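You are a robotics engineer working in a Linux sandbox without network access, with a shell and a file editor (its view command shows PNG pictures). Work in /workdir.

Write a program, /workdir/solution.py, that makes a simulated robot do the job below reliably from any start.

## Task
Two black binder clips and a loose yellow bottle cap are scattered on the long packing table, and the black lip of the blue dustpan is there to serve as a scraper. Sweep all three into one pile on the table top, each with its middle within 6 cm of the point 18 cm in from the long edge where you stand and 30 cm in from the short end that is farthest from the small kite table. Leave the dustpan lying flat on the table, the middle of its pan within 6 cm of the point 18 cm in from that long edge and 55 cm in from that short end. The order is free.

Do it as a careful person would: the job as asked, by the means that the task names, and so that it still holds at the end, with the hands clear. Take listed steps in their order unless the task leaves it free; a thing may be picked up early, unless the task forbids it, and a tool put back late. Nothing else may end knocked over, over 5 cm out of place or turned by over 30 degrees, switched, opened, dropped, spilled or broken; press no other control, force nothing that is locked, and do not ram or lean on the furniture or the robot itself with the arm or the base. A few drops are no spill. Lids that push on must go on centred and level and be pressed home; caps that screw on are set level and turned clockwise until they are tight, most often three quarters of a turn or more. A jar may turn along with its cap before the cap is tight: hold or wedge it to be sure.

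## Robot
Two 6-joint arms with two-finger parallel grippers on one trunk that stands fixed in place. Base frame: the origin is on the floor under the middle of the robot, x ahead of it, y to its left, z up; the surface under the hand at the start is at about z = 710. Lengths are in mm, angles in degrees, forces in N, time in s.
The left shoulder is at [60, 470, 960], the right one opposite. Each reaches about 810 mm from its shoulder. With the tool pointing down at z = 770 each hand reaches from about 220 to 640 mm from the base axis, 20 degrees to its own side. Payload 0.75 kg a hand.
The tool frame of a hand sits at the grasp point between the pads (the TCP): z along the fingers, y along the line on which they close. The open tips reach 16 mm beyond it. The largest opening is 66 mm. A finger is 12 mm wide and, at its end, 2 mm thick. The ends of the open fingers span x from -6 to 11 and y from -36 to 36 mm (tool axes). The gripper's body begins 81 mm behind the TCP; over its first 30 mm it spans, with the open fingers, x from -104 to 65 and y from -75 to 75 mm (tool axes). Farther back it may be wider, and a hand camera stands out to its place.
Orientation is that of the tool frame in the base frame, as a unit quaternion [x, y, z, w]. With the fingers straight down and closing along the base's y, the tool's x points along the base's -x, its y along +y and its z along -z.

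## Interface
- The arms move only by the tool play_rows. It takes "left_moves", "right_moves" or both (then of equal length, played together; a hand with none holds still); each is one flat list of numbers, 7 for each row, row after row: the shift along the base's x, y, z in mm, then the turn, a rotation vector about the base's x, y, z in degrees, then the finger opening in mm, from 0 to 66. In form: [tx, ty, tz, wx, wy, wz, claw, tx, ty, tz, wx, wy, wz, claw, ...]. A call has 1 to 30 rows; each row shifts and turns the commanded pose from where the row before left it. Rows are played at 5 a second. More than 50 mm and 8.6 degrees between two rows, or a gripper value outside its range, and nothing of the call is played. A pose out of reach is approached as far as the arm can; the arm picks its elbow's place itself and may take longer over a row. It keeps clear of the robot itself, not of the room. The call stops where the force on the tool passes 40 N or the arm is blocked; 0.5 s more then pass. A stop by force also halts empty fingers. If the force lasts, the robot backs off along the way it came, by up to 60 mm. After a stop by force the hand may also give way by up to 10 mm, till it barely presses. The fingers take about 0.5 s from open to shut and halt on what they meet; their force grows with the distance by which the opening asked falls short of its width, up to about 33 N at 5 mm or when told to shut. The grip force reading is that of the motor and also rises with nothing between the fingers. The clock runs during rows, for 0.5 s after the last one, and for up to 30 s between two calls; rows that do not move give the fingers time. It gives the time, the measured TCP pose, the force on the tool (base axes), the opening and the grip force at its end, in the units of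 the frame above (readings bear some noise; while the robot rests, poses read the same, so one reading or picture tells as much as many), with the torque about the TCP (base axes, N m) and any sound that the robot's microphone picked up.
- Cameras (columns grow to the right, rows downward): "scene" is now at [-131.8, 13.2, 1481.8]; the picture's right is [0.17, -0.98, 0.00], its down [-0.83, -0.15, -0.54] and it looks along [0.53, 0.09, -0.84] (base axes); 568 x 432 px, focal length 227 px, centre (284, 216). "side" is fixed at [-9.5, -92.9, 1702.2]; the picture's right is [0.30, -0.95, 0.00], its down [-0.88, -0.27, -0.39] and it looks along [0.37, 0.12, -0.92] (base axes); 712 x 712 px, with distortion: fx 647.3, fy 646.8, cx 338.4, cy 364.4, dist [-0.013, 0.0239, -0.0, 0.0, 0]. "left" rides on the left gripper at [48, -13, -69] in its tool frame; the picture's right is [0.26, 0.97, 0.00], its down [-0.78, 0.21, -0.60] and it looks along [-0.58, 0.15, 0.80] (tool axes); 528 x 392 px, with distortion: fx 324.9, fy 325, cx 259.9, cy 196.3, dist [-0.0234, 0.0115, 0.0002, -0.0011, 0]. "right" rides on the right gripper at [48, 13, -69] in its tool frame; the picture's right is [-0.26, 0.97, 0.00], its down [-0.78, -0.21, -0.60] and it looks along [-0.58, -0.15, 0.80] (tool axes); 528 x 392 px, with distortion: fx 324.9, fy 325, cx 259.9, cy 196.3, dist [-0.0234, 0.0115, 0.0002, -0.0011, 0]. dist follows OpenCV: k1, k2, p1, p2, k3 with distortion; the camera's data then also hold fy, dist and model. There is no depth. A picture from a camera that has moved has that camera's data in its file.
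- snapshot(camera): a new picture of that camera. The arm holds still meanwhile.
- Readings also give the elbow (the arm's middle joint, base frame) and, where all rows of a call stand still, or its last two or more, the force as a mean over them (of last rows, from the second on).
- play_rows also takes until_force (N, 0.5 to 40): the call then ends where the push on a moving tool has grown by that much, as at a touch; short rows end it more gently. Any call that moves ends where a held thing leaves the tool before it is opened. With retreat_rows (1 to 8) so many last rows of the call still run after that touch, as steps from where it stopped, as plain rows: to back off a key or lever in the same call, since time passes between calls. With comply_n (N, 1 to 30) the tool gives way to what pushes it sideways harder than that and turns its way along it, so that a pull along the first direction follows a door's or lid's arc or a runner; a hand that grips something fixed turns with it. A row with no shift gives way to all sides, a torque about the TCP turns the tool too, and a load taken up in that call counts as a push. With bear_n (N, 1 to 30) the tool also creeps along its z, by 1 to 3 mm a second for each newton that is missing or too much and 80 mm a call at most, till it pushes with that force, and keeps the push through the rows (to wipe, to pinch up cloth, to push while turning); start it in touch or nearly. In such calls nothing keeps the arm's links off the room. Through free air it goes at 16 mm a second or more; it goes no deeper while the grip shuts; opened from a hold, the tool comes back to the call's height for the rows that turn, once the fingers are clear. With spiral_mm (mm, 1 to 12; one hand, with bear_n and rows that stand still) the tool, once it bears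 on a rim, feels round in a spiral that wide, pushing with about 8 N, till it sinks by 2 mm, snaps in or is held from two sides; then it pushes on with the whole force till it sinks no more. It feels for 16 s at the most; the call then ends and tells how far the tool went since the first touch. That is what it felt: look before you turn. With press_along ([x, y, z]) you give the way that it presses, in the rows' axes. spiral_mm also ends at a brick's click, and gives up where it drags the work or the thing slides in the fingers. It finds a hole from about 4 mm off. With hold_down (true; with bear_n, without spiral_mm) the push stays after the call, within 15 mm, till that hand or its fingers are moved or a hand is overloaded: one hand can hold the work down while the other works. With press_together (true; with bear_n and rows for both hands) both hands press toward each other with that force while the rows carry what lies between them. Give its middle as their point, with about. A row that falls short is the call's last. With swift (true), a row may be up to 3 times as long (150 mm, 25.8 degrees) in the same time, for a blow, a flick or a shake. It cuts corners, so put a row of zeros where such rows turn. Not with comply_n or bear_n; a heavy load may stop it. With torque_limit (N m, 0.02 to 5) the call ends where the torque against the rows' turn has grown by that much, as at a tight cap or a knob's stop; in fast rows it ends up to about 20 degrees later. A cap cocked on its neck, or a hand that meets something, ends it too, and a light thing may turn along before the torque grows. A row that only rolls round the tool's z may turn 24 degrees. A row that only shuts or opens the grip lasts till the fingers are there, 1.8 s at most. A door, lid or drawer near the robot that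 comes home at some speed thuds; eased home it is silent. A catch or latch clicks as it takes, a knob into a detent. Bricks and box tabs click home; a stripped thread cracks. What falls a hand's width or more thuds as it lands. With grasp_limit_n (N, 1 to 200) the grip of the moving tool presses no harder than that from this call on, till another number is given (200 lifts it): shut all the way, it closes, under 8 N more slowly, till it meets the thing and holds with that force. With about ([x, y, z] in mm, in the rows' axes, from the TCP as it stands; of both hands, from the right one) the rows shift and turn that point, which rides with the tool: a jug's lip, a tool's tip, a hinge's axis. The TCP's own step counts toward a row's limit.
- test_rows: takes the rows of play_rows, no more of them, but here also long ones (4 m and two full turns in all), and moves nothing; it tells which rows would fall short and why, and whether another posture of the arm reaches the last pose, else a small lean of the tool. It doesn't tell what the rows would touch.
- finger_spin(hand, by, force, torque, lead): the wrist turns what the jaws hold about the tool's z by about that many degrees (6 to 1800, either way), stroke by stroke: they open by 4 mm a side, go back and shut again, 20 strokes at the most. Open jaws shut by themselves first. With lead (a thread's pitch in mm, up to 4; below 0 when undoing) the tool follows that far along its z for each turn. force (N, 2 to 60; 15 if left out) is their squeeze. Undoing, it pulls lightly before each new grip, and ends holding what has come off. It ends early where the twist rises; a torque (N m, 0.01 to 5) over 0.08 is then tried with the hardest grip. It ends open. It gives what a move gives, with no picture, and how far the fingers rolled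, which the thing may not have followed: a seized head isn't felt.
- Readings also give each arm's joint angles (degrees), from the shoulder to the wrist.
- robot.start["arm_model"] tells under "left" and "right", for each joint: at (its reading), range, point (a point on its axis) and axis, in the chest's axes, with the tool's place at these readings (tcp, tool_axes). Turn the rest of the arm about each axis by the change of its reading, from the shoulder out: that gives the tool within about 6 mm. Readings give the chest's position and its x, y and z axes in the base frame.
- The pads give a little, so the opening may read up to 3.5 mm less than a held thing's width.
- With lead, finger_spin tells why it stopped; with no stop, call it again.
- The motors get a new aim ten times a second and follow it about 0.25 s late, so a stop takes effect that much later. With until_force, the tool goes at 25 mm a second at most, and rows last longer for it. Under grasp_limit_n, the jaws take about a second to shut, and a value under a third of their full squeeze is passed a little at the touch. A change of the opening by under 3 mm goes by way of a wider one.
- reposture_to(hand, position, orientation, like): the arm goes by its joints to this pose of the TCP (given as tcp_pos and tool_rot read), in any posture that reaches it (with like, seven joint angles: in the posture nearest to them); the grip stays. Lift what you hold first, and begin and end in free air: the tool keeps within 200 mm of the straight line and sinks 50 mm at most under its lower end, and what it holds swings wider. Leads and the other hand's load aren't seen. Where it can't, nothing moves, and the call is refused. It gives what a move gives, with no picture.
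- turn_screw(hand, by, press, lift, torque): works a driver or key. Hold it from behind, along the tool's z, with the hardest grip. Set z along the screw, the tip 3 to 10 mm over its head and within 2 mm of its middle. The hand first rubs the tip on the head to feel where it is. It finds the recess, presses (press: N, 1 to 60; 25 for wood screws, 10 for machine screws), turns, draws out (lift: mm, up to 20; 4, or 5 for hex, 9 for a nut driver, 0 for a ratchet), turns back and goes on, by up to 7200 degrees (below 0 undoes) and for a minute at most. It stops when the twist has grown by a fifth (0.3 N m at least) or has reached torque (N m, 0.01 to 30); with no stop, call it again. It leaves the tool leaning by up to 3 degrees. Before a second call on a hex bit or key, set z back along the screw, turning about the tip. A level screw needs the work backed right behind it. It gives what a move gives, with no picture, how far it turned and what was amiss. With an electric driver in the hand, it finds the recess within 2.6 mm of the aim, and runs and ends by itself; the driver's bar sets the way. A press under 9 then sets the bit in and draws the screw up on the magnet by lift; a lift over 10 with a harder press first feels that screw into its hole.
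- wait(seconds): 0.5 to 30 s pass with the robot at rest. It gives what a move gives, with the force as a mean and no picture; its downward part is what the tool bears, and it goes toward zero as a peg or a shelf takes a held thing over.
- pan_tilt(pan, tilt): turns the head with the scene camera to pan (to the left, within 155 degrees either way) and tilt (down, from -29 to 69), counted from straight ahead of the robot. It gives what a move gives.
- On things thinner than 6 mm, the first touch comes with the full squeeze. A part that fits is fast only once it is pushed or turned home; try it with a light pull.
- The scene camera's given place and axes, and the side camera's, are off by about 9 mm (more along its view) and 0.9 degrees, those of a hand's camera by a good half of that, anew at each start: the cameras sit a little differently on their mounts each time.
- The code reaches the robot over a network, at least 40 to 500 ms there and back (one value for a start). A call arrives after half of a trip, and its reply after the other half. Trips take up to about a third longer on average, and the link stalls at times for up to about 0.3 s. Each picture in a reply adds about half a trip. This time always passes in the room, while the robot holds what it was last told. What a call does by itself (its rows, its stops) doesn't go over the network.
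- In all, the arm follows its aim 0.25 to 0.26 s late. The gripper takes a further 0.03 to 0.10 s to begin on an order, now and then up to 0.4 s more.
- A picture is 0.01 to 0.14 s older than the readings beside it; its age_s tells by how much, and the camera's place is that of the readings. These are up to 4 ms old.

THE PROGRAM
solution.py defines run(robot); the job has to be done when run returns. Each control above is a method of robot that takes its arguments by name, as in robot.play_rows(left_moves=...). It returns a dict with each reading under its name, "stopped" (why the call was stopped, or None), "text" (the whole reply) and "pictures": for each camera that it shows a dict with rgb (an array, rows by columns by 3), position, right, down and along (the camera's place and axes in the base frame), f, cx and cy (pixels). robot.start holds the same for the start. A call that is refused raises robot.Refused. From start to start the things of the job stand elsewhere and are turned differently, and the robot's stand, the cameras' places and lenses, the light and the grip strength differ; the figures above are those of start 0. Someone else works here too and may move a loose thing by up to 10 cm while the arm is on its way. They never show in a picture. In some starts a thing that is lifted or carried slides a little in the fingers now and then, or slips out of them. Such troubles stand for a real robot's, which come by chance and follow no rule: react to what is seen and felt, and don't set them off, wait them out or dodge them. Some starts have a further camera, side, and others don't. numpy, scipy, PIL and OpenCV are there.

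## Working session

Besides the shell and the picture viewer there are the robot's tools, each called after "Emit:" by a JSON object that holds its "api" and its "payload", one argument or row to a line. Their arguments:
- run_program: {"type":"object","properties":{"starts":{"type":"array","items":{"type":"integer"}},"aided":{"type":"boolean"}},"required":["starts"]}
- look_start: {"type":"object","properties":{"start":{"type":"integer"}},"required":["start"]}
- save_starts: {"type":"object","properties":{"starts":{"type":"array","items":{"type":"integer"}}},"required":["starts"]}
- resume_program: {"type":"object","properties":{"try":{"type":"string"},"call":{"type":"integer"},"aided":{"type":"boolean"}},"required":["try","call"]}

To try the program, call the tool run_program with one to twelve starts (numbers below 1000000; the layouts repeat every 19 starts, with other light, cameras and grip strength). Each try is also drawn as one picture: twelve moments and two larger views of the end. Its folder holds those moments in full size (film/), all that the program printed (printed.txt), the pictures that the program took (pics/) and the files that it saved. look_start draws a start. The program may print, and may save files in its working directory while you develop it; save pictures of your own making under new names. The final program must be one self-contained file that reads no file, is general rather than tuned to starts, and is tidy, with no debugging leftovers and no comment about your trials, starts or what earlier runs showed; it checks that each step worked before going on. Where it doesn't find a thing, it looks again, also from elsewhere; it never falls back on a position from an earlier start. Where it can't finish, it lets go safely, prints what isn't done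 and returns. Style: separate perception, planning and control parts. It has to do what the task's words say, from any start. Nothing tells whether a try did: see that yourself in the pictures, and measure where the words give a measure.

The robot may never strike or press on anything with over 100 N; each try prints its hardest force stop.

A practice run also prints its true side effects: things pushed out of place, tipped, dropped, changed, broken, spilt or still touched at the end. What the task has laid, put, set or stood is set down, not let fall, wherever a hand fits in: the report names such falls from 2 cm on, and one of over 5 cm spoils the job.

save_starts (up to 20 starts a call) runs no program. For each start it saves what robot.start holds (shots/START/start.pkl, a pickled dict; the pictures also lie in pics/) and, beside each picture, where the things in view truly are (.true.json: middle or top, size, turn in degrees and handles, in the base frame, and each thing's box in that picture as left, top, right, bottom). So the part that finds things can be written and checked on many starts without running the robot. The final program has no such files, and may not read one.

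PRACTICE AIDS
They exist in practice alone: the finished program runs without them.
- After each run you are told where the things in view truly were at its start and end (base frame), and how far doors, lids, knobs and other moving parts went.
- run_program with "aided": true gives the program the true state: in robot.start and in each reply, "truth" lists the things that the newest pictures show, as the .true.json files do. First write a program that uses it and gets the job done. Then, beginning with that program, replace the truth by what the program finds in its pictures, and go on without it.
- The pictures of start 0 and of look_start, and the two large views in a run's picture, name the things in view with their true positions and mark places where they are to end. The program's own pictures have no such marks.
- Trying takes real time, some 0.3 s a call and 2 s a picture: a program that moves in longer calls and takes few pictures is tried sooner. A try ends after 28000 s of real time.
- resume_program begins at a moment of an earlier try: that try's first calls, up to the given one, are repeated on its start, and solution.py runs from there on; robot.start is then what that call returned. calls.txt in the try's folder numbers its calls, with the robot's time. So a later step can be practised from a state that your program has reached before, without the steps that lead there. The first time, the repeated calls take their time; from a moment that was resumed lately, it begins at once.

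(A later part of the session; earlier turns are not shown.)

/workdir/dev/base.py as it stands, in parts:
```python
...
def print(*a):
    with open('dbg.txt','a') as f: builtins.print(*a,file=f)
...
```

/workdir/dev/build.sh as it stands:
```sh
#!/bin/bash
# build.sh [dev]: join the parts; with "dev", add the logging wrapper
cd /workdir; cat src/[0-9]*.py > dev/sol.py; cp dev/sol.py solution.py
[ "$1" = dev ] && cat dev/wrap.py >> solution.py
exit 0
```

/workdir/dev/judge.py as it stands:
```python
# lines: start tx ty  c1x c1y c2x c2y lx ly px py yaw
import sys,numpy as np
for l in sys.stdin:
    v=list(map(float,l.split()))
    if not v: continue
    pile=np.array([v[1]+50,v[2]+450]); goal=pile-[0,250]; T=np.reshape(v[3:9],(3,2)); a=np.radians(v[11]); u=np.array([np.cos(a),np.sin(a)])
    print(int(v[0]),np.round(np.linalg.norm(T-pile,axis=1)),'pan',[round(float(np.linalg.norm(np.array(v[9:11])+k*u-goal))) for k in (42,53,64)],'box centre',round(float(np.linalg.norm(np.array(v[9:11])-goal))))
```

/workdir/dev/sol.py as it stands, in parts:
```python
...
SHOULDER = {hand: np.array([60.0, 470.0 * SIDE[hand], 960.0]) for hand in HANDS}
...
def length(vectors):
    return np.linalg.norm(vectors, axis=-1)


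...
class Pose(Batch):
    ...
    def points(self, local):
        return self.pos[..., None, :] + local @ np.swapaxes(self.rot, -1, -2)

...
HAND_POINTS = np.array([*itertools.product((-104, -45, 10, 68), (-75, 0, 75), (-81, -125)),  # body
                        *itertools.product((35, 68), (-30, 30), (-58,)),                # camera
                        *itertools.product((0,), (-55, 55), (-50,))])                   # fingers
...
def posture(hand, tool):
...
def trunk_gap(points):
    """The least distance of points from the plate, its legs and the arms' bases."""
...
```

Emit:
{"api": "run_program", "payload": {
  "starts": [285000,285001,285002,285003,285004,285005,285006,285007,285008,285009,285014,285016]
}}

```text
start 285000: the program ran to its end; ended at 156 s after 84 calls; force stops 0; side effects: none; picture: runs/044_start285000/film.png
truly, at the start (base frame, mm): binder clip middle [359.0, 332.0, 718.0], turned 10.0 degrees; packing table front top [350.0, -310.0, 710.0], turned -90.0 degrees; binder clip middle [484.0, 26.0, 718.0], turned 141.0 degrees; lid middle [320.0, 30.0, 717.0], turned -90.0 degrees; dustpan middle [370.0, -261.0, 742.0], turned 4.0 degrees
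truly, at the end (base frame, mm): binder clip middle [381.0, 161.0, 718.0], turned 5.0 degrees; packing table front top [350.0, -310.0, 710.0], turned -90.0 degrees; binder clip middle [414.0, 127.0, 718.0], turned 161.0 degrees; lid middle [382.0, 119.0, 717.0], turned -98.0 degrees; dustpan middle [380.0, -67.0, 742.0], turned -60.0 degrees
The clips and the cap are in the pile, and the dustpan lies at its place.

start 285001: the program ran to its end; ended at 228 s after 108 calls; force stops 1, the hardest at 40 N; side effects: none; picture: runs/044_start285001/film.png
truly, at the start (base frame, mm): binder clip middle [241.0, 77.0, 718.0], turned -7.0 degrees; packing table front top [300.0, -410.0, 710.0], turned -90.0 degrees; binder clip middle [473.0, -76.0, 718.0], turned -42.0 degrees; lid middle [270.0, -70.0, 717.0], turned -90.0 degrees; dustpan middle [405.0, -322.0, 742.0], turned -88.0 degrees
truly, at the end (base frame, mm): binder clip middle [341.0, 72.0, 718.0], turned 21.0 degrees; packing table front top [300.0, -410.0, 710.0], turned -90.0 degrees; binder clip middle [400.0, 39.0, 718.0], turned -79.0 degrees; lid middle [354.0, 7.0, 717.0], turned -102.0 degrees; dustpan middle [347.0, -157.0, 742.0], turned -76.0 degrees
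Trying again: the left arm stopped: stopped in row 1 (left hand): the force on the tool passed its limit at 40 N (the readings are from after the stop); the commanded pose is now the measured one
The clips and the cap are in the pile, and the dustpan lies at its place.

start 285002: the program ran to its end; ended at 135 s after 82 calls; force stops 0; side effects: none; picture: runs/044_start285002/film.png
truly, at the start (base frame, mm): binder clip middle [337.0, 146.0, 718.0], turned 130.0 degrees; packing table front top [350.0, -410.0, 710.0], turned -90.0 degrees; binder clip middle [545.0, -66.0, 718.0], turned -131.0 degrees; lid middle [320.0, -70.0, 717.0], turned -90.0 degrees; dustpan middle [316.0, -332.0, 742.0], turned 86.0 degrees
truly, at the end (base frame, mm): binder clip middle [365.0, 47.0, 718.0], turned 112.0 degrees; packing table front top [350.0, -410.0, 710.0], turned -90.0 degrees; binder clip middle [418.0, 28.0, 718.0], turned -133.0 degrees; lid middle [377.0, 18.0, 717.0], turned -86.0 degrees; dustpan middle [388.0, -147.0, 742.0], turned -60.0 degrees
The clips and the cap are in the pile, and the dustpan lies at its place.

start 285003: the program ran to its end; ended at 174 s after 94 calls; force stops 0; side effects: none; picture: runs/044_start285003/film.png
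truly, at the start (base frame, mm): binder clip middle [442.0, 338.0, 718.0], turned 169.0 degrees; packing table front top [350.0, -310.0, 710.0], turned -90.0 degrees; binder clip middle [524.0, -85.0, 718.0], turned 110.0 degrees; lid middle [320.0, 30.0, 717.0], turned -90.0 degrees; dustpan middle [333.0, -236.0, 742.0], turned -86.0 degrees
truly, at the end (base frame, mm): binder clip middle [412.0, 156.0, 718.0], turned 174.0 degrees; packing table front top [350.0, -310.0, 710.0], turned -90.0 degrees; binder clip middle [410.0, 99.0, 718.0], turned 152.0 degrees; lid middle [378.0, 126.0, 717.0], turned -100.0 degrees; dustpan middle [392.0, -75.0, 742.0], turned -60.0 degrees
The clips and the cap are in the pile, and the dustpan lies at its place.

start 285004: the program ran to its end; ended at 151 s after 86 calls; force stops 0; side effects: none; picture: runs/044_start285004/film.png
truly, at the start (base frame, mm): binder clip middle [417.0, 196.0, 718.0], turned 90.0 degrees; packing table front top [300.0, -360.0, 710.0], turned -90.0 degrees; binder clip middle [478.0, -105.0, 718.0], turned 163.0 degrees; lid middle [270.0, -20.0, 717.0], turned -90.0 degrees; dustpan middle [322.0, -336.0, 742.0], turned -179.0 degrees
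truly, at the end (base frame, mm): binder clip middle [364.0, 116.0, 718.0], turned 41.0 degrees; packing table front top [300.0, -360.0, 710.0], turned -90.0 degrees; binder clip middle [355.0, 64.0, 718.0], turned 140.0 degrees; lid middle [329.0, 75.0, 717.0], turned -105.0 degrees; dustpan middle [358.0, -110.0, 742.0], turned -74.0 degrees
The clips and the cap are in the pile, and the dustpan lies at its place.

start 285005: the program ran to its end; ended at 176 s after 85 calls; force stops 0; side effects: none; picture: runs/044_start285005/film.png
truly, at the start (base frame, mm): binder clip middle [340.0, 313.0, 718.0], turned -51.0 degrees; packing table front top [350.0, -310.0, 710.0], turned -90.0 degrees; binder clip middle [509.0, 136.0, 718.0], turned 68.0 degrees; lid middle [320.0, 30.0, 717.0], turned -90.0 degrees; dustpan middle [393.0, -301.0, 742.0], turned 88.0 degrees
truly, at the end (base frame, mm): binder clip middle [386.0, 178.0, 718.0], turned -57.0 degrees; packing table front top [350.0, -310.0, 710.0], turned -90.0 degrees; binder clip middle [394.0, 139.0, 718.0], turned 80.0 degrees; lid middle [381.0, 117.0, 717.0], turned -96.0 degrees; dustpan middle [381.0, -68.0, 742.0], turned -61.0 degrees
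The clips and the cap are in the pile, and the dustpan lies at its place.

start 285006: the program ran to its end; ended at 161 s after 85 calls; force stops 0; side effects: none; picture: runs/044_start285006/film.png
truly, at the start (base frame, mm): binder clip middle [314.0, 371.0, 718.0], turned 152.0 degrees; packing table front top [350.0, -210.0, 710.0], turned -90.0 degrees; binder clip middle [545.0, 71.0, 718.0], turned 111.0 degrees; lid middle [320.0, 130.0, 717.0], turned -90.0 degrees; dustpan middle [365.0, -252.0, 742.0], turned 0.0 degrees
truly, at the end (base frame, mm): binder clip middle [403.0, 260.0, 718.0], turned 159.0 degrees; packing table front top [350.0, -210.0, 710.0], turned -90.0 degrees; binder clip middle [410.0, 201.0, 718.0], turned 174.0 degrees; lid middle [380.0, 224.0, 717.0], turned -82.0 degrees; dustpan middle [379.0, 34.0, 742.0], turned -62.0 degrees
The clips and the cap are in the pile, and the dustpan lies at its place.

start 285007: the program ran to its end; ended at 142 s after 79 calls; force stops 0; side effects: none; picture: runs/044_start285007/film.png
truly, at the start (base frame, mm): binder clip middle [422.0, 299.0, 718.0], turned 134.0 degrees; packing table front top [300.0, -360.0, 710.0], turned -90.0 degrees; binder clip middle [447.0, 51.0, 718.0], turned -40.0 degrees; lid middle [270.0, -20.0, 717.0], turned -90.0 degrees; dustpan middle [313.0, -286.0, 742.0], turned -93.0 degrees
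truly, at the end (base frame, mm): binder clip middle [381.0, 100.0, 718.0], turned 165.0 degrees; packing table front top [300.0, -360.0, 710.0], turned -90.0 degrees; binder clip middle [383.0, 65.0, 718.0], turned -53.0 degrees; lid middle [339.0, 72.0, 717.0], turned -84.0 degrees; dustpan middle [350.0, -116.0, 742.0], turned -77.0 degrees
The clips and the cap are in the pile, and the dustpan lies at its place.

start 285008: the program ran to its end; ended at 189 s after 101 calls; force stops 0; side effects: none; picture: runs/044_start285008/film.png
truly, at the start (base frame, mm): binder clip middle [335.0, 329.0, 718.0], turned -160.0 degrees; packing table front top [350.0, -360.0, 710.0], turned -90.0 degrees; binder clip middle [551.0, -63.0, 718.0], turned 34.0 degrees; lid middle [320.0, -20.0, 717.0], turned -90.0 degrees; dustpan middle [401.0, -320.0, 742.0], turned -3.0 degrees
truly, at the end (base frame, mm): binder clip middle [417.0, 78.0, 718.0], turned -148.0 degrees; packing table front top [350.0, -360.0, 710.0], turned -90.0 degrees; binder clip middle [433.0, 96.0, 718.0], turned 32.0 degrees; lid middle [380.0, 52.0, 717.0], turned -99.0 degrees; dustpan middle [390.0, -124.0, 742.0], turned -61.0 degrees
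The clips and the cap are in the pile, and the dustpan lies at its place.

start 285009: the program ran to its end; ended at 156 s after 81 calls; force stops 0; side effects: none; picture: runs/044_start285009/film.png
truly, at the start (base frame, mm): binder clip middle [251.0, 206.0, 718.0], turned 112.0 degrees; packing table front top [350.0, -360.0, 710.0], turned -90.0 degrees; binder clip middle [527.0, -92.0, 718.0], turned -167.0 degrees; lid middle [320.0, -20.0, 717.0], turned -90.0 degrees; dustpan middle [339.0, -379.0, 742.0], turned 87.0 degrees
truly, at the end (base frame, mm): binder clip middle [390.0, 118.0, 718.0], turned 137.0 degrees; packing table front top [350.0, -360.0, 710.0], turned -90.0 degrees; binder clip middle [411.0, 81.0, 718.0], turned 130.0 degrees; lid middle [367.0, 82.0, 717.0], turned -95.0 degrees; dustpan middle [389.0, -116.0, 742.0], turned -60.0 degrees
The clips and the cap are in the pile, and the dustpan lies at its place.

start 285014: the program ran to its end; ended at 173 s after 96 calls; force stops 0; side effects: none; picture: runs/044_start285014/film.png
truly, at the start (base frame, mm): binder clip middle [291.0, 272.0, 718.0], turned -4.0 degrees; packing table front top [350.0, -410.0, 710.0], turned -90.0 degrees; binder clip middle [538.0, -103.0, 718.0], turned 72.0 degrees; lid middle [320.0, -70.0, 717.0], turned -90.0 degrees; dustpan middle [402.0, -348.0, 742.0], turned 2.0 degrees
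truly, at the end (base frame, mm): binder clip middle [400.0, 79.0, 718.0], turned 69.0 degrees; packing table front top [350.0, -410.0, 710.0], turned -90.0 degrees; binder clip middle [413.0, 38.0, 718.0], turned 45.0 degrees; lid middle [389.0, 26.0, 717.0], turned -89.0 degrees; dustpan middle [383.0, -148.0, 742.0], turned -62.0 degrees
The clips and the cap are in the pile, and the dustpan lies at its place.

start 285016: the program ran to its end; ended at 198 s after 97 calls; force stops 0; side effects: none; picture: runs/044_start285016/film.png
truly, at the start (base frame, mm): binder clip middle [252.0, 314.0, 718.0], turned 153.0 degrees; packing table front top [300.0, -360.0, 710.0], turned -90.0 degrees; binder clip middle [494.0, 98.0, 718.0], turned 104.0 degrees; lid middle [270.0, -20.0, 717.0], turned -90.0 degrees; dustpan middle [309.0, -394.0, 742.0], turned 90.0 degrees
truly, at the end (base frame, mm): binder clip middle [330.0, 90.0, 718.0], turned -129.0 degrees; packing table front top [300.0, -360.0, 710.0], turned -90.0 degrees; binder clip middle [357.0, 113.0, 718.0], turned 80.0 degrees; lid middle [327.0, 63.0, 717.0], turned -99.0 degrees; dustpan middle [364.0, -109.0, 742.0], turned -91.0 degrees
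The clips and the cap are in the pile, and the dustpan lies at its place.
```

```bash
cd /workdir/dev && python3 judge.py <<'E'
285000 350 -310 381 161 414 127 382 119 380 -67 -60
285001 300 -410 341 72 400 39 354 7 347 -157 -76
285002 350 -410 365 47 418 28 377 18 388 -147 -60
285003 350 -310 412 156 410 99 378 126 392 -75 -60
285004 300 -360 364 116 355 64 329 75 358 -110 -74
285005 350 -310 386 178 394 139 381 117 381 -68 -61
285006 350 -210 403 260 410 201 380 224 379 34 -62
285007 300 -360 381 100 383 65 339 72 350 -116 -77
285008 350 -360 417 78 433 96 380 52 390 -124 -61
285009 350 -360 390 118 411 81 367 82 389 -116 -60
285014 350 -410 400 79 413 38 389 26 383 -148 -62
285016 300 -360 330 90 357 113 327 63 364 -109 -91
E
```

```text
285000 [28. 19. 28.] pan [7, 7, 17] box centre 47
285001 [33. 50. 33.] pan [14, 10, 15] box centre 53
285002 [36. 22. 32.] pan [28, 22, 21] box centre 64
285003 [20. 42. 26.] pan [13, 21, 32] box centre 36
285004 [30. 26. 26.] pan [22, 23, 28] box centre 51
285005 [40.  6. 30.] pan [5, 8, 18] box centre 46
285006 [20. 40. 26.] pan [7, 5, 15] box centre 49
285007 [33. 41. 21.] pan [10, 14, 23] box centre 44
285008 [21. 34. 43.] pan [10, 19, 29] box centre 37
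285009 [30. 14. 34.] pan [13, 16, 24] box centre 45
285014 [39. 13. 18.] pan [25, 17, 14] box centre 64
285016 [20. 24. 35.] pan [16, 13, 18] box centre 53
```

View /workdir/runs/044_start285001/film.png

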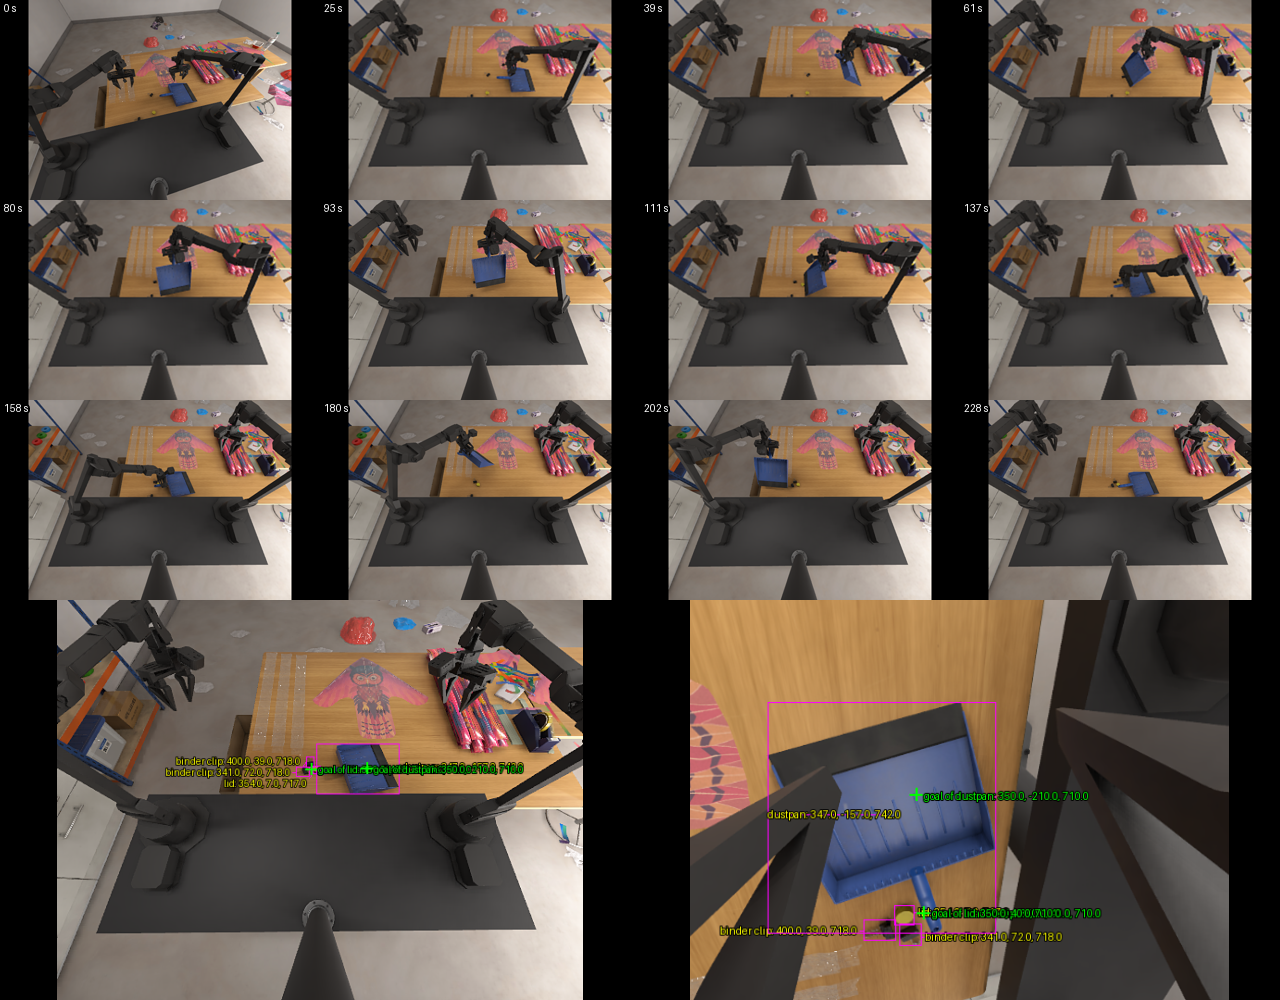

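Emit:
{"api": "run_program", "payload": {
  "starts": [285010,285011,285012,285013,285015,285017,285018,665016,665014,665004,665001,665007]
}}

```text
start 285010: the program ran to its end; ended at 165 s after 79 calls; force stops 0; side effects: none; picture: runs/045_start285010/film.png
truly, at the start (base frame, mm): binder clip middle [369.0, 190.0, 718.0], turned 43.0 degrees; packing table front top [300.0, -360.0, 710.0], turned -90.0 degrees; binder clip middle [456.0, -19.0, 718.0], turned 33.0 degrees; lid middle [270.0, -20.0, 717.0], turned -90.0 degrees; dustpan middle [332.0, -244.0, 742.0], turned -93.0 degrees
truly, at the end (base frame, mm): binder clip middle [352.0, 123.0, 718.0], turned 75.0 degrees; packing table front top [300.0, -360.0, 710.0], turned -90.0 degrees; binder clip middle [355.0, 83.0, 718.0], turned 44.0 degrees; lid middle [328.0, 78.0, 717.0], turned -93.0 degrees; dustpan middle [347.0, -114.0, 742.0], turned -76.0 degrees
The clips and the cap are in the pile, and the dustpan lies at its place.

start 285011: the program ran to its end; ended at 134 s after 82 calls; force stops 0; side effects: none; picture: runs/045_start285011/film.png
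truly, at the start (base frame, mm): binder clip middle [442.0, 304.0, 718.0], turned -114.0 degrees; packing table front top [350.0, -360.0, 710.0], turned -90.0 degrees; binder clip middle [511.0, 4.0, 718.0], turned -143.0 degrees; lid middle [320.0, -20.0, 717.0], turned -90.0 degrees; dustpan middle [410.0, -368.0, 742.0], turned 90.0 degrees
truly, at the end (base frame, mm): binder clip middle [426.0, 121.0, 718.0], turned -62.0 degrees; packing table front top [350.0, -360.0, 710.0], turned -90.0 degrees; binder clip middle [416.0, 68.0, 718.0], turned -161.0 degrees; lid middle [378.0, 81.0, 717.0], turned -81.0 degrees; dustpan middle [386.0, -122.0, 742.0], turned -61.0 degrees
The clips and the cap are in the pile, and the dustpan lies at its place.

start 285012: the program ran to its end; ended at 143 s after 81 calls; force stops 0; side effects: none; picture: runs/045_start285012/film.png
truly, at the start (base frame, mm): binder clip middle [403.0, 292.0, 718.0], turned 21.0 degrees; packing table front top [350.0, -310.0, 710.0], turned -90.0 degrees; binder clip middle [550.0, -76.0, 718.0], turned -99.0 degrees; lid middle [320.0, 30.0, 717.0], turned -90.0 degrees; dustpan middle [314.0, -385.0, 742.0], turned 91.0 degrees
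truly, at the end (base frame, mm): binder clip middle [406.0, 174.0, 718.0], turned 55.0 degrees; packing table front top [350.0, -310.0, 710.0], turned -90.0 degrees; binder clip middle [435.0, 132.0, 718.0], turned -81.0 degrees; lid middle [375.0, 132.0, 717.0], turned -89.0 degrees; dustpan middle [380.0, -68.0, 742.0], turned -61.0 degrees
The clips and the cap are in the pile, and the dustpan lies at its place.

start 285013: the program ran to its end; ended at 159 s after 85 calls; force stops 0; side effects: none; picture: runs/045_start285013/film.png
truly, at the start (base frame, mm): binder clip middle [328.0, 354.0, 718.0], turned -65.0 degrees; packing table front top [350.0, -310.0, 710.0], turned -90.0 degrees; binder clip middle [520.0, 10.0, 718.0], turned 152.0 degrees; lid middle [320.0, 30.0, 717.0], turned -90.0 degrees; dustpan middle [328.0, -326.0, 742.0], turned 89.0 degrees
truly, at the end (base frame, mm): binder clip middle [388.0, 163.0, 718.0], turned -39.0 degrees; packing table front top [350.0, -310.0, 710.0], turned -90.0 degrees; binder clip middle [416.0, 120.0, 718.0], turned 164.0 degrees; lid middle [387.0, 117.0, 717.0], turned -93.0 degrees; dustpan middle [389.0, -71.0, 742.0], turned -60.0 degrees
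The clips and the cap are in the pile, and the dustpan lies at its place.

start 285015: the program ran to its end; ended at 145 s after 83 calls; force stops 0; side effects: none; picture: runs/045_start285015/film.png
truly, at the start (base frame, mm): binder clip middle [320.0, 249.0, 718.0], turned -121.0 degrees; packing table front top [400.0, -260.0, 710.0], turned -90.0 degrees; binder clip middle [544.0, 106.0, 718.0], turned 41.0 degrees; lid middle [370.0, 80.0, 717.0], turned -90.0 degrees; dustpan middle [439.0, -210.0, 742.0], turned 1.0 degrees
truly, at the end (base frame, mm): binder clip middle [442.0, 213.0, 718.0], turned -113.0 degrees; packing table front top [400.0, -260.0, 710.0], turned -90.0 degrees; binder clip middle [455.0, 185.0, 718.0], turned 52.0 degrees; lid middle [432.0, 168.0, 717.0], turned -89.0 degrees; dustpan middle [427.0, -14.0, 742.0], turned -61.0 degrees
The clips and the cap are in the pile, and the dustpan lies at its place.

start 285017: the program ran to its end; ended at 193 s after 117 calls; force stops 0; side effects: none; picture: runs/045_start285017/film.png
truly, at the start (base frame, mm): binder clip middle [335.0, 320.0, 718.0], turned 133.0 degrees; packing table front top [250.0, -310.0, 710.0], turned -90.0 degrees; binder clip middle [403.0, 6.0, 718.0], turned -74.0 degrees; lid middle [220.0, 30.0, 717.0], turned -90.0 degrees; dustpan middle [310.0, -318.0, 742.0], turned 90.0 degrees
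truly, at the end (base frame, mm): binder clip middle [342.0, 147.0, 718.0], turned -175.0 degrees; packing table front top [250.0, -310.0, 710.0], turned -90.0 degrees; binder clip middle [340.0, 113.0, 718.0], turned -88.0 degrees; lid middle [299.0, 110.0, 717.0], turned -89.0 degrees; dustpan middle [329.0, -55.0, 742.0], turned -104.0 degrees
Trying again: the left arm stopped: stopped in row 11 (left hand): the held thing left the tool; the commanded pose is now the measured one
The clips and the cap are in the pile, and the dustpan lies at its place.

start 285018: the program ran to its end; ended at 153 s after 86 calls; force stops 0; side effects: none; picture: runs/045_start285018/film.png
truly, at the start (base frame, mm): binder clip middle [287.0, 258.0, 718.0], turned 78.0 degrees; packing table front top [350.0, -310.0, 710.0], turned -90.0 degrees; binder clip middle [515.0, 29.0, 718.0], turned -5.0 degrees; lid middle [320.0, 30.0, 717.0], turned -90.0 degrees; dustpan middle [403.0, -266.0, 742.0], turned -177.0 degrees
truly, at the end (base frame, mm): binder clip middle [370.0, 147.0, 718.0], turned 94.0 degrees; packing table front top [350.0, -310.0, 710.0], turned -90.0 degrees; binder clip middle [403.0, 107.0, 718.0], turned 13.0 degrees; lid middle [359.0, 124.0, 717.0], turned -93.0 degrees; dustpan middle [378.0, -66.0, 742.0], turned -61.0 degrees
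The clips and the cap are in the pile, and the dustpan lies at its place.

start 665016: the program ran to its end; ended at 192 s after 98 calls; force stops 0; side effects: none; picture: runs/045_start665016/film.png
truly, at the start (base frame, mm): binder clip middle [252.0, 314.0, 718.0], turned 153.0 degrees; packing table front top [300.0, -360.0, 710.0], turned -90.0 degrees; binder clip middle [494.0, 98.0, 718.0], turned 104.0 degrees; lid middle [270.0, -20.0, 717.0], turned -90.0 degrees; dustpan middle [309.0, -394.0, 742.0], turned 90.0 degrees
truly, at the end (base frame, mm): binder clip middle [322.0, 101.0, 718.0], turned -139.0 degrees; packing table front top [300.0, -360.0, 710.0], turned -90.0 degrees; binder clip middle [358.0, 113.0, 718.0], turned 92.0 degrees; lid middle [316.0, 72.0, 717.0], turned -91.0 degrees; dustpan middle [362.0, -107.0, 742.0], turned -91.0 degrees
The clips and the cap are in the pile, and the dustpan lies at its place.

start 665014: the program ran to its end; ended at 204 s after 94 calls; force stops 0; side effects: none; picture: runs/045_start665014/film.png
truly, at the start (base frame, mm): binder clip middle [291.0, 272.0, 718.0], turned -4.0 degrees; packing table front top [350.0, -410.0, 710.0], turned -90.0 degrees; binder clip middle [538.0, -103.0, 718.0], turned 72.0 degrees; lid middle [320.0, -70.0, 717.0], turned -90.0 degrees; dustpan middle [402.0, -347.0, 742.0], turned 2.0 degrees
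truly, at the end (base frame, mm): binder clip middle [400.0, 79.0, 718.0], turned -10.0 degrees; packing table front top [350.0, -410.0, 710.0], turned -90.0 degrees; binder clip middle [397.0, 32.0, 718.0], turned 49.0 degrees; lid middle [375.0, 22.0, 717.0], turned -80.0 degrees; dustpan middle [383.0, -143.0, 742.0], turned -62.0 degrees
The clips and the cap are in the pile, and the dustpan lies at its place.

start 665004: the program ran to its end; ended at 216 s after 103 calls; force stops 0; side effects: none; picture: runs/045_start665004/film.png
truly, at the start (base frame, mm): binder clip middle [417.0, 196.0, 718.0], turned 90.0 degrees; packing table front top [300.0, -360.0, 710.0], turned -90.0 degrees; binder clip middle [478.0, -105.0, 718.0], turned 163.0 degrees; lid middle [270.0, -20.0, 717.0], turned -90.0 degrees; dustpan middle [322.0, -336.0, 742.0], turned -179.0 degrees
truly, at the end (base frame, mm): binder clip middle [358.0, 114.0, 718.0], turned 62.0 degrees; packing table front top [300.0, -360.0, 710.0], turned -90.0 degrees; binder clip middle [391.0, 65.0, 718.0], turned -167.0 degrees; lid middle [335.0, 78.0, 717.0], turned -95.0 degrees; dustpan middle [355.0, -110.0, 742.0], turned -76.0 degrees
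Trying again: the dustpan is not where it was seen
The clips and the cap are in the pile, and the dustpan lies at its place.

start 665001: the program ran to its end; ended at 188 s after 104 calls; force stops 0; side effects: none; picture: runs/045_start665001/film.png
truly, at the start (base frame, mm): binder clip middle [241.0, 77.0, 718.0], turned -7.0 degrees; packing table front top [300.0, -410.0, 710.0], turned -90.0 degrees; binder clip middle [473.0, -76.0, 718.0], turned -42.0 degrees; lid middle [270.0, -70.0, 717.0], turned -90.0 degrees; dustpan middle [405.0, -322.0, 742.0], turned -88.0 degrees
truly, at the end (base frame, mm): binder clip middle [343.0, 67.0, 718.0], turned 16.0 degrees; packing table front top [300.0, -410.0, 710.0], turned -90.0 degrees; binder clip middle [403.0, 43.0, 718.0], turned -80.0 degrees; lid middle [353.0, 7.0, 717.0], turned -101.0 degrees; dustpan middle [354.0, -165.0, 742.0], turned -76.0 degrees
The clips and the cap are in the pile, and the dustpan lies at its place.

start 665007: the program ran to its end; ended at 150 s after 79 calls; force stops 0; side effects: none; picture: runs/045_start665007/film.png
truly, at the start (base frame, mm): binder clip middle [422.0, 299.0, 718.0], turned 134.0 degrees; packing table front top [300.0, -360.0, 710.0], turned -90.0 degrees; binder clip middle [447.0, 51.0, 718.0], turned -40.0 degrees; lid middle [270.0, -20.0, 717.0], turned -90.0 degrees; dustpan middle [313.0, -286.0, 742.0], turned -93.0 degrees
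truly, at the end (base frame, mm): binder clip middle [353.0, 103.0, 718.0], turned 156.0 degrees; packing table front top [300.0, -360.0, 710.0], turned -90.0 degrees; binder clip middle [381.0, 83.0, 718.0], turned -52.0 degrees; lid middle [335.0, 65.0, 717.0], turned -89.0 degrees; dustpan middle [354.0, -116.0, 742.0], turned -75.0 degrees
The clips and the cap are in the pile, and the dustpan lies at its place.
```

```bash
cd /workdir && cat runs/044_start285001/calls.txt | cut -c1-200 | sed -n 55,110p
```

```text
55 117.4 s snapshot
56 129.8 s play_rows
57 130.2 s snapshot
58 134.0 s play_rows
59 136.3 s play_rows
60 137.4 s play_rows
61 139.5 s play_rows
62 141.2 s play_rows
63 147.4 s play_rows
64 147.8 s snapshot
65 149.5 s snapshot
66 153.9 s play_rows
67 154.3 s snapshot
68 154.9 s snapshot
69 157.9 s play_rows
70 158.3 s snapshot
71 159.8 s play_rows
72 160.2 s snapshot
73 162.4 s play_rows
74 163.9 s play_rows
75 167.1 s play_rows
76 167.5 s snapshot
77 168.2 s snapshot
78 170.7 s play_rows
79 171.1 s snapshot
80 171.8 s snapshot
81 174.2 s play_rows
82 174.6 s snapshot
83 176.9 s play_rows
84 179.3 s play_rows
85 179.7 s snapshot
86 180.5 s snapshot
87 186.9 s play_rows
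88 187.3 s snapshot
89 189.2 s play_rows
90 191.3 s play_rows
91 193.4 s play_rows
92 195.5 s play_rows
93 196.8 s play_rows
94 199.2 s play_rows
95 199.6 s snapshot
96 201.9 s play_rows
97 202.3 s snapshot
98 210.1 s play_rows
99 211.4 s play_rows
100 211.8 s snapshot
101 215.0 s play_rows
102 216.9 s play_rows
103 218.2 s play_rows
104 219.5 s play_rows
105 221.2 s play_rows
106 223.1 s play_rows
107 226.8 s play_rows
108 227.2 s snapshot
```

```bash
cd /workdir/dev && python3 judge.py <<'E'
285010 300 -360 352 123 355 83 328 78 347 -114 -76
285011 350 -360 426 121 416 68 378 81 386 -122 -61
285012 350 -310 406 174 435 132 375 132 380 -68 -61
285013 350 -310 388 163 416 120 387 117 389 -71 -60
285015 400 -260 442 213 455 185 432 168 427 -14 -61
285017 250 -310 342 147 340 113 299 110 329 -55 -104
285018 350 -310 370 147 403 107 359 124 378 -66 -61
665016 300 -360 322 101 358 113 316 72 362 -107 -91
665014 350 -410 400 79 397 32 375 22 383 -143 -62
665004 300 -360 358 114 391 65 335 78 355 -110 -76
665001 300 -410 343 67 403 43 353 7 354 -165 -76
665007 300 -360 353 103 381 83 335 65 354 -116 -75
E
python3 seq3.py 044_start285001 2>&1 | tail -5; cat seq3.py
```

```text
285010 [33.  9. 25.] pan [9, 11, 20] box centre 46
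285011 [40. 27. 24.] pan [6, 14, 25] box centre 40
285012 [35. 36. 26.] pan [5, 7, 18] box centre 47
285013 [26. 26. 26.] pan [10, 17, 27] box centre 41
285015 [24.  7. 28.] pan [10, 3, 13] box centre 51
285017 [43. 48. 30.] pan [24, 17, 15] box centre 62
285018 [31. 33. 44.] pan [7, 4, 15] box centre 49
665016 [30. 24. 38.] pan [16, 11, 15] box centre 54
665014 [39.  9. 31.] pan [30, 22, 17] box centre 69
665004 [25. 48. 19.] pan [18, 18, 24] box centre 50
665001 [28. 53. 33.] pan [15, 18, 26] box centre 45
665007 [13. 32. 29.] pan [15, 19, 27] box centre 44
102_scene [] 
110_scene [] 
112_scene [('cap', [6, -33]), ('clip', [-4, 18]), ('clip', [31, -5])] 
115_scene [('cap', [6, -33]), ('clip', [31, -5]), ('clip', [-5, 17])] same
124_scene [('cap', [8, -32]), ('clip', [31, -5]), ('clip', [-5, 17])] same
# seq3.py RUN [first last]: wide top views whenever the things have moved
from rp import *
from data import XE,YE
import glob,os
run=sys.argv[1]; s=int(run.split('start')[1])%19; T=Table(np.array([XE[s],YE[s]]),0.); pile=T.place(*PILE_PLACE)
a,b=map(int,sys.argv[2:4]) if len(sys.argv)>2 else (1,9999)
N=[os.path.basename(f)[:-4] for f in sorted(glob.glob(f'../runs/{run}/pics/*_scene.png'))][1:]
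cam=calibrate_head(View(pic(run,N[0])))
ims=[];lab=[];last=None
G=pile+np.moveaxis(np.indices((280,360)),0,-1)*-2.0+[380,290]
for n in N:
    if not a<=int(n[:3])<=b: continue
    p=pic(run,n); v=View(p).seen_from(cam); L=find_litter(v,T)
    same=last is not None and len(L)==3 and all(min(length(t.xy-u.xy) for u in last)<3.5 for t in L)
    print(n,[(t.kind,(t.xy-pile).round().astype(int).tolist()) for t in L],'same' if same else '')
    if len(sys.argv)<3 and (len(L)<3 or same): continue
    last=L or None
    o=np.dstack([v.sample(p['rgb'][...,k],at_height(G,LITTER_Z)) for k in range(3)]); w=v.sample(v.warmth,at_height(G,LITTER_Z)); o[...,2]+=np.clip((0.95-w)*200,0,50)*(o[...,0]>100); o=o.clip(0,255).astype(np.uint8).copy()
    cv2.circle(o,(145,190),30,(255,255,255))
    ims.append(o); lab.append(n[:3])
mont(ims[:20],5,labels=lab)
```

View /workdir/runs/045_start285017/film.png

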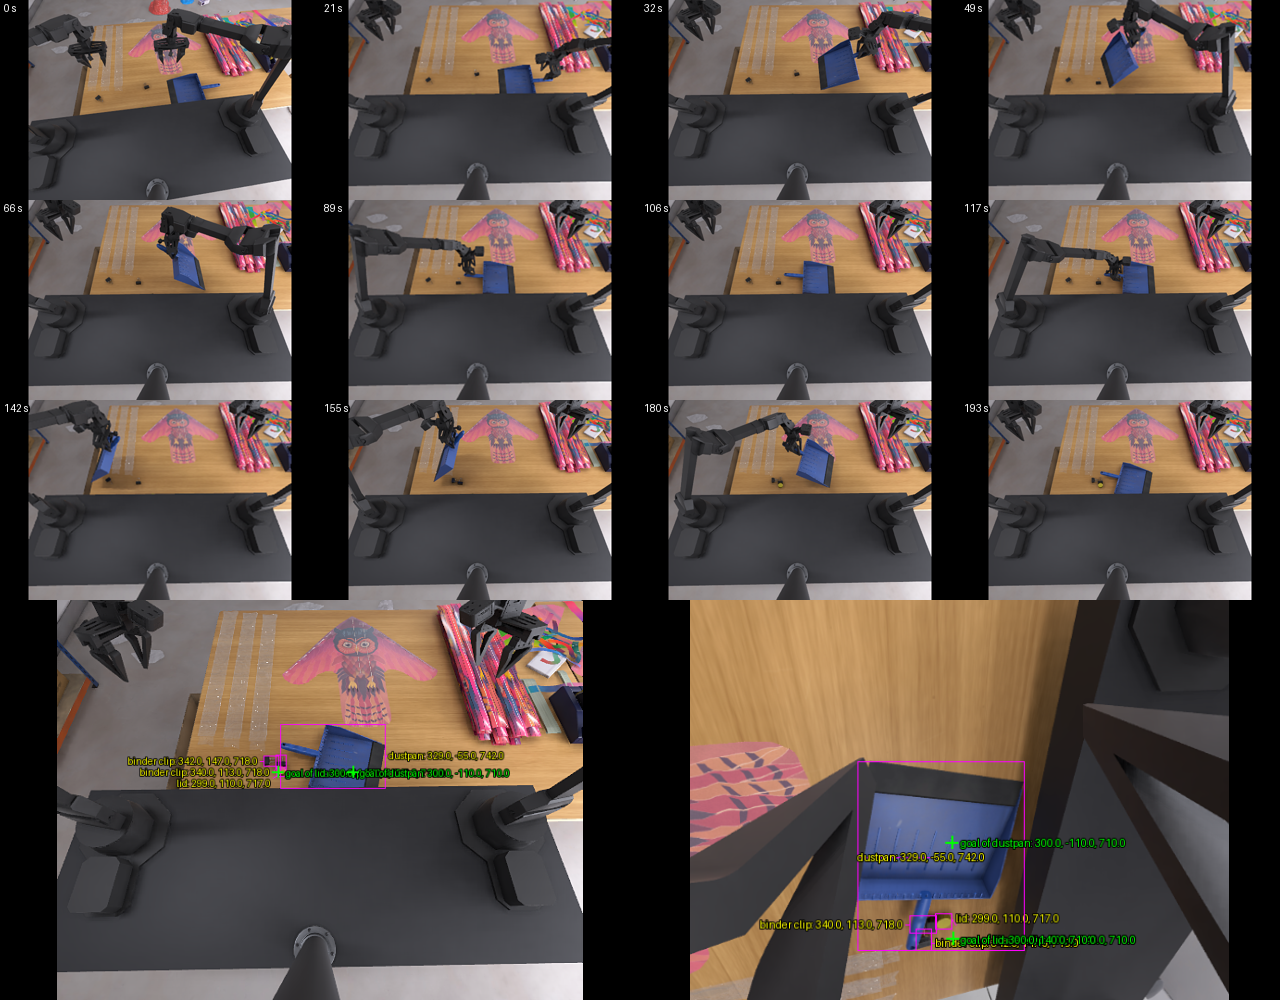

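```bash
cd /workdir && ls runs/044_start285001/ runs/044_start285001/pics | tail -32; cat dev/wrap.py; cp solution.py /tmp/final_v10.py; md5sum solution.py
```

```text
081_scene.json
081_scene.png
082_left.json
082_left.png
084_scene.json
084_scene.png
086_scene.json
086_scene.png
090_scene.json
090_scene.png
091_scene.json
091_scene.png
093_scene.json
093_scene.png
094_right.json
094_right.png
096_right.json
096_right.png
099_scene.json
099_scene.png
100_right.json
100_right.png
102_scene.json
102_scene.png
110_scene.json
110_scene.png
112_scene.json
112_scene.png
115_scene.json
115_scene.png
124_scene.json
124_scene.png


# ---- development logger ----
import pickle, time, traceback
def _dev():
    global run
    np.set_printoptions(suppress=True, linewidth=200)
    st = dict(T={}, clock=0, n=0, job=None, log=[], depth=0)
    def P(*a):
        with open('dbg.txt', 'a') as f: print('%3d %5.1f' % (st['n'], st['clock']), *a, file=f)
    def I(v): return '(' + ','.join('%d' % round(x) for x in np.ravel(v)) + ')'
    def F(v): return '(' + ','.join('%.1f' % x for x in np.ravel(v)) + ')'
    def truepan():
        t = st['T'].get('dustpan')
        if not t: return None
        t = t[0]; c = np.array(t['centre']); hd = np.array(t['handles'][0])
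        B = np.array([[a, b, d] for a in (-171.5, 171.5) for b in (-122.5, 122.5) for d in (-32, 32)])
        Rm = lambda v: turn('z', v[0]) @ turn('y', v[1]) @ turn('x', v[2])
        def f(v):
            R = Rm(v); z = (B @ R.T)[:, 2]
            return np.r_[R @ [-118.5, 0, 17] + c - hd, (np.degrees(np.arccos(np.clip(R[2, 2], -1, 1))) - t['tilt']) * 1.4, np.ptp(z) - np.diff(t['foot_top_z']), wrap(v[0] - t['yaw']) * 1.4]
        v = min([least_squares(f, [t['yaw'], t['tilt'], s], max_nfev=15) for s in (-3, 3)], key=lambda r: r.cost).x
        return Pose(c + Rm(v) @ [171.5, 0, -32], Rm(v))
    def objs(): return ' '.join(n[0] + I(t['centre'][:2]) + ('^%d' % t['tilt'] if t.get('tilt', 0) > 8 else '') + ('z%d' % t['centre'][2] if abs(t['centre'][2] - 718) > 4 else '') for n in ('lid', 'binder clip') for t in st['T'].get(n, []))
    class Proxy:
        def __init__(s, r):
            s.r = r; s.start = dict(r.start); s.Refused = r.Refused; s.start['pictures'] = dict(s.start.get('pictures') or {})
            for h in HANDS:
                if h not in s.start['pictures']: s.start['pictures'].update(r.snapshot(camera=h)['pictures'])
        def __getattr__(s, name):
            def call(**kw):
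                l = getattr(s.r, name)(**kw); st['n'] += 1; st['clock'] = l.get('clock', st['clock'])
                if l.get('truth'):
                    T = {}
                    for t in l['truth']: T.setdefault(t['name'], []).append(t)
                    st['T'].update(T)
                j = st['job']
                st['log'].append((name, kw, l, None if j is None or j.holder is None else (j.holder.hand, j.hinge, j.held_pan().pos, j.held_pan().rot)))
                if name == 'play_rows':
                    h = list(kw)[0].split('_')[0]; pan = truepan(); a = j.rig.arms[h]; j.rig.readings = l
                    if j.holder is a or l['stopped']:
                        out = ['   ', h[0], len(kw[h + '_moves']) // 7, 'tcp' + I(l[h + '_tcp_pos']), 'op%.0f' % l[h + '_opening'], 'F%d' % length(l[h + '_force'])]
                        if pan is not None:
                            rel = pan.rot.T @ a.tool.rot @ TOOL_DOWN
                            out += ['lip' + I(pan.pos[:2]), 'z' + I(pan.points(np.array([[0, 122, 0], [0, -122, 0]]))[:, 2] - 710), 'y%d p%d' % (pan.yaw, -np.degrees(np.arcsin(pan.rot[2, 0]))), 'rel' + I(to_rotvec(rel)), 'g' + I((a.reading().pos - pan.pos) @ pan.rot)]
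                            o = objs()
                            if o != st.get('o'): out.append(o); st['o'] = o
                        P(*out, *(['STOP', l['stopped']] if l['stopped'] else []))
                    for w in ('reach', 'short', 'thud', 'clear of', 'sound'):
                        if w in l['text']: P('    TEXT', l['text'][max(0, l['text'].index(w) - 80):l['text'].index(w) + 120].replace('\n', ' | ')); break
                return l
            return call
    def hook(owner, name, before=None, after=None):
        f = owner[name] if isinstance(owner, dict) else getattr(owner, name)
        def g(*a, **k):
            if before: P(before(*a, **k))
            r = f(*a, **k)
            if after: P(after(r, *a, **k))
            return r
        owner.__setitem__(name, g) if isinstance(owner, dict) else setattr(owner, name, g)
    G = globals()
    import builtins
    def pr(*a, **k):
        builtins.print(*a, **k)
        if not k: P('PRINT', *a)
    G['print'] = pr
    hook(Job, 'sweep', lambda j, s: 'SWEEP %s %s %s->%s yaw %d pitch %d skew %d bank %d score %d exp %s' % (j.holder.hand, 'drag' if s.drawn else 'push', I(s.start), I(s.lip_at(s.travel)), wrap(s.front + 180 * s.drawn), s.pitch, round(s.front - s.course), s.bank, s.score, ' '.join(I(s.meeting(t)[0]) for t in j.world.litter)))
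    hook(Job, 'lay_down', lambda j, r, *a, **k: 'LAY %s lip %s yaw %d lean %d slide %s' % (j.holder.hand, I(r.lip), r.yaw, r.lean, I(r.slide)))
    hook(Job, 'pick_up', lambda j, a, r: 'PICK %s lean %d slide %d pan lip %s yaw %.1f' % (a.hand, r.lean, r.slide, I(j.pan.pos[:2]), j.pan.yaw) + (' true %s %.1f' % (I(truepan().pos[:2]), truepan().yaw) if truepan() else ''))
    hook(Job, 'pull_out', lambda j, a, g, e: 'PULL %s %s->%s rel %s pan lip %s yaw %.1f' % (a.hand, I(g.pos), I(e.pos), I(to_rotvec(j.pan.rot.T @ g.rot @ TOOL_DOWN)), I(j.pan.pos[:2]), j.pan.yaw))
    hook(Job, 'survey', after=lambda r, j: 'TABLE pile %s yaw %.2f' % (F(j.world.pile), j.world.table.yaw))
    hook(Job, 'search', after=lambda r, j, *a, **k: 'SEEN ' + ' '.join('%s%s:%d/%d' % (t.kind, I(t.xy), length(t.xy - j.world.pile), j.world.limit(t)) for t in r))
    hook(G, 'held_pan_error', after=lambda r, *a: '  hold ' + ('None' if r is None else '%s %s hinge %.1f' % (F(r[0]), F(r[1]), st['job'].hinge + r[2])))
    hook(G, 'tool_over_pan', after=lambda r, v, t, p: '  over ' + ('None' if r is None else '%s %s' % (F(r.pos - t.pos), F(to_rotvec(r.rot @ t.rot.T)))))
    init = Job.__init__
    def init2(j, r): init(j, r); st['job'] = j
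    Job.__init__ = init2
    run0 = run
    def run(robot):
        try: run0(Proxy(robot))
        except Exception: P(traceback.format_exc()); raise
        finally:
            j = st['job']
            P('END', objs(), *(['pan middle', I(j.pan.point(PAN_MIDDLE)[:2] - j.world.pan_goal)] if j and j.pan and j.world else []))
            pickle.dump([('start', {}, robot.start, None)] + st['log'], open('log.pkl', 'wb'))
_dev()
f7e35412df38b1664460bd6cd876e0f8  solution.py
```

```bash
cd /workdir && cat dev/sol.py > solution.py && cat >> solution.py <<'E'


def run(robot):
    s = robot.start
    print(s["text"][:1500])
    tool = Pose(np.array(s["left_tcp_pos"], float), Rotation.from_quat(s["left_tool_rot"]).as_matrix())
    print("stretch", length(posture("left", tool).wrist - SHOULDER["left"]), "trunk gap", trunk_gap(tool.points(HAND_POINTS)))
    robot.snapshot(camera="scene")
E
```

```text
(no output)
```

Emit:
{"api": "resume_program", "payload": {
  "try": "044_start285001",
  "call": 99
}}

```text
start 285001: the program ran to its end; ended at 212 s after 1 calls; force stops 0; side effects: dustpan is still touched; picture: runs/046_start285001/film.png
truly, at the start (base frame, mm): binder clip middle [241.0, 77.0, 718.0], turned -7.0 degrees; packing table front top [300.0, -410.0, 710.0], turned -90.0 degrees; binder clip middle [473.0, -76.0, 718.0], turned -42.0 degrees; lid middle [270.0, -70.0, 717.0], turned -90.0 degrees; dustpan middle [405.0, -322.0, 742.0], turned -88.0 degrees
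truly, at the end (base frame, mm): binder clip middle [341.0, 72.0, 718.0], turned 21.0 degrees; packing table front top [300.0, -410.0, 710.0], turned -90.0 degrees; binder clip middle [400.0, 39.0, 718.0], turned -79.0 degrees; lid middle [354.0, 7.0, 717.0], turned -102.0 degrees; dustpan middle [360.0, -165.0, 856.0], turned -79.0 degrees
clock: 211.4
left_tcp_pos: [339.1, -114.1, 885.5]
left_tool_rot: [0.625, 0.744, -0.152, 0.18]
left_force: [-13.5, 25.3, -3.5]
left_ft_torque: [-0.12, -0.1, 0.07]
left_opening: 21.5
left_grasp_force: 33.3
left_joint angles: [61.9, 48.6, 0.0, 51.2, 10.1, 54.7, -22.1]
left_elbow: [183.8, 235.7, 1113.1]
right_tcp_pos: [378.8, -407.7, 1047.5]
right_tool_rot: [0.791, -0.598, -0.072, 0.109]
right_force: [4.6, 0.3, 0.4]
right_ft_torque: [0.04, 0.03, 0.01]
right_opening: 66.0
right_grasp_force: 0.0
right_joint angles: [12.2, 3.3, 0.0, 89.7, -2.0, 102.0, -93.8]
right_elbow: [135.6, -457.5, 1255.2]
left joints allow a turn about the tool's z of: [150.0, -190.0]
chest position: [-0.0, 0.2, 960.1]
chest axes: [[1.0, 0.0, 0.0], [0.0, 1.0, 0.0], [0.0, 0.0, 1.0]]
head pan, tilt: [-0.1, 66.1]
stretch 569.1994039619531 trunk gap 118.86109840568945
```

```bash
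cd /workdir && dev/build.sh && md5sum solution.py
```

```text
f7e35412df38b1664460bd6cd876e0f8  solution.py
```

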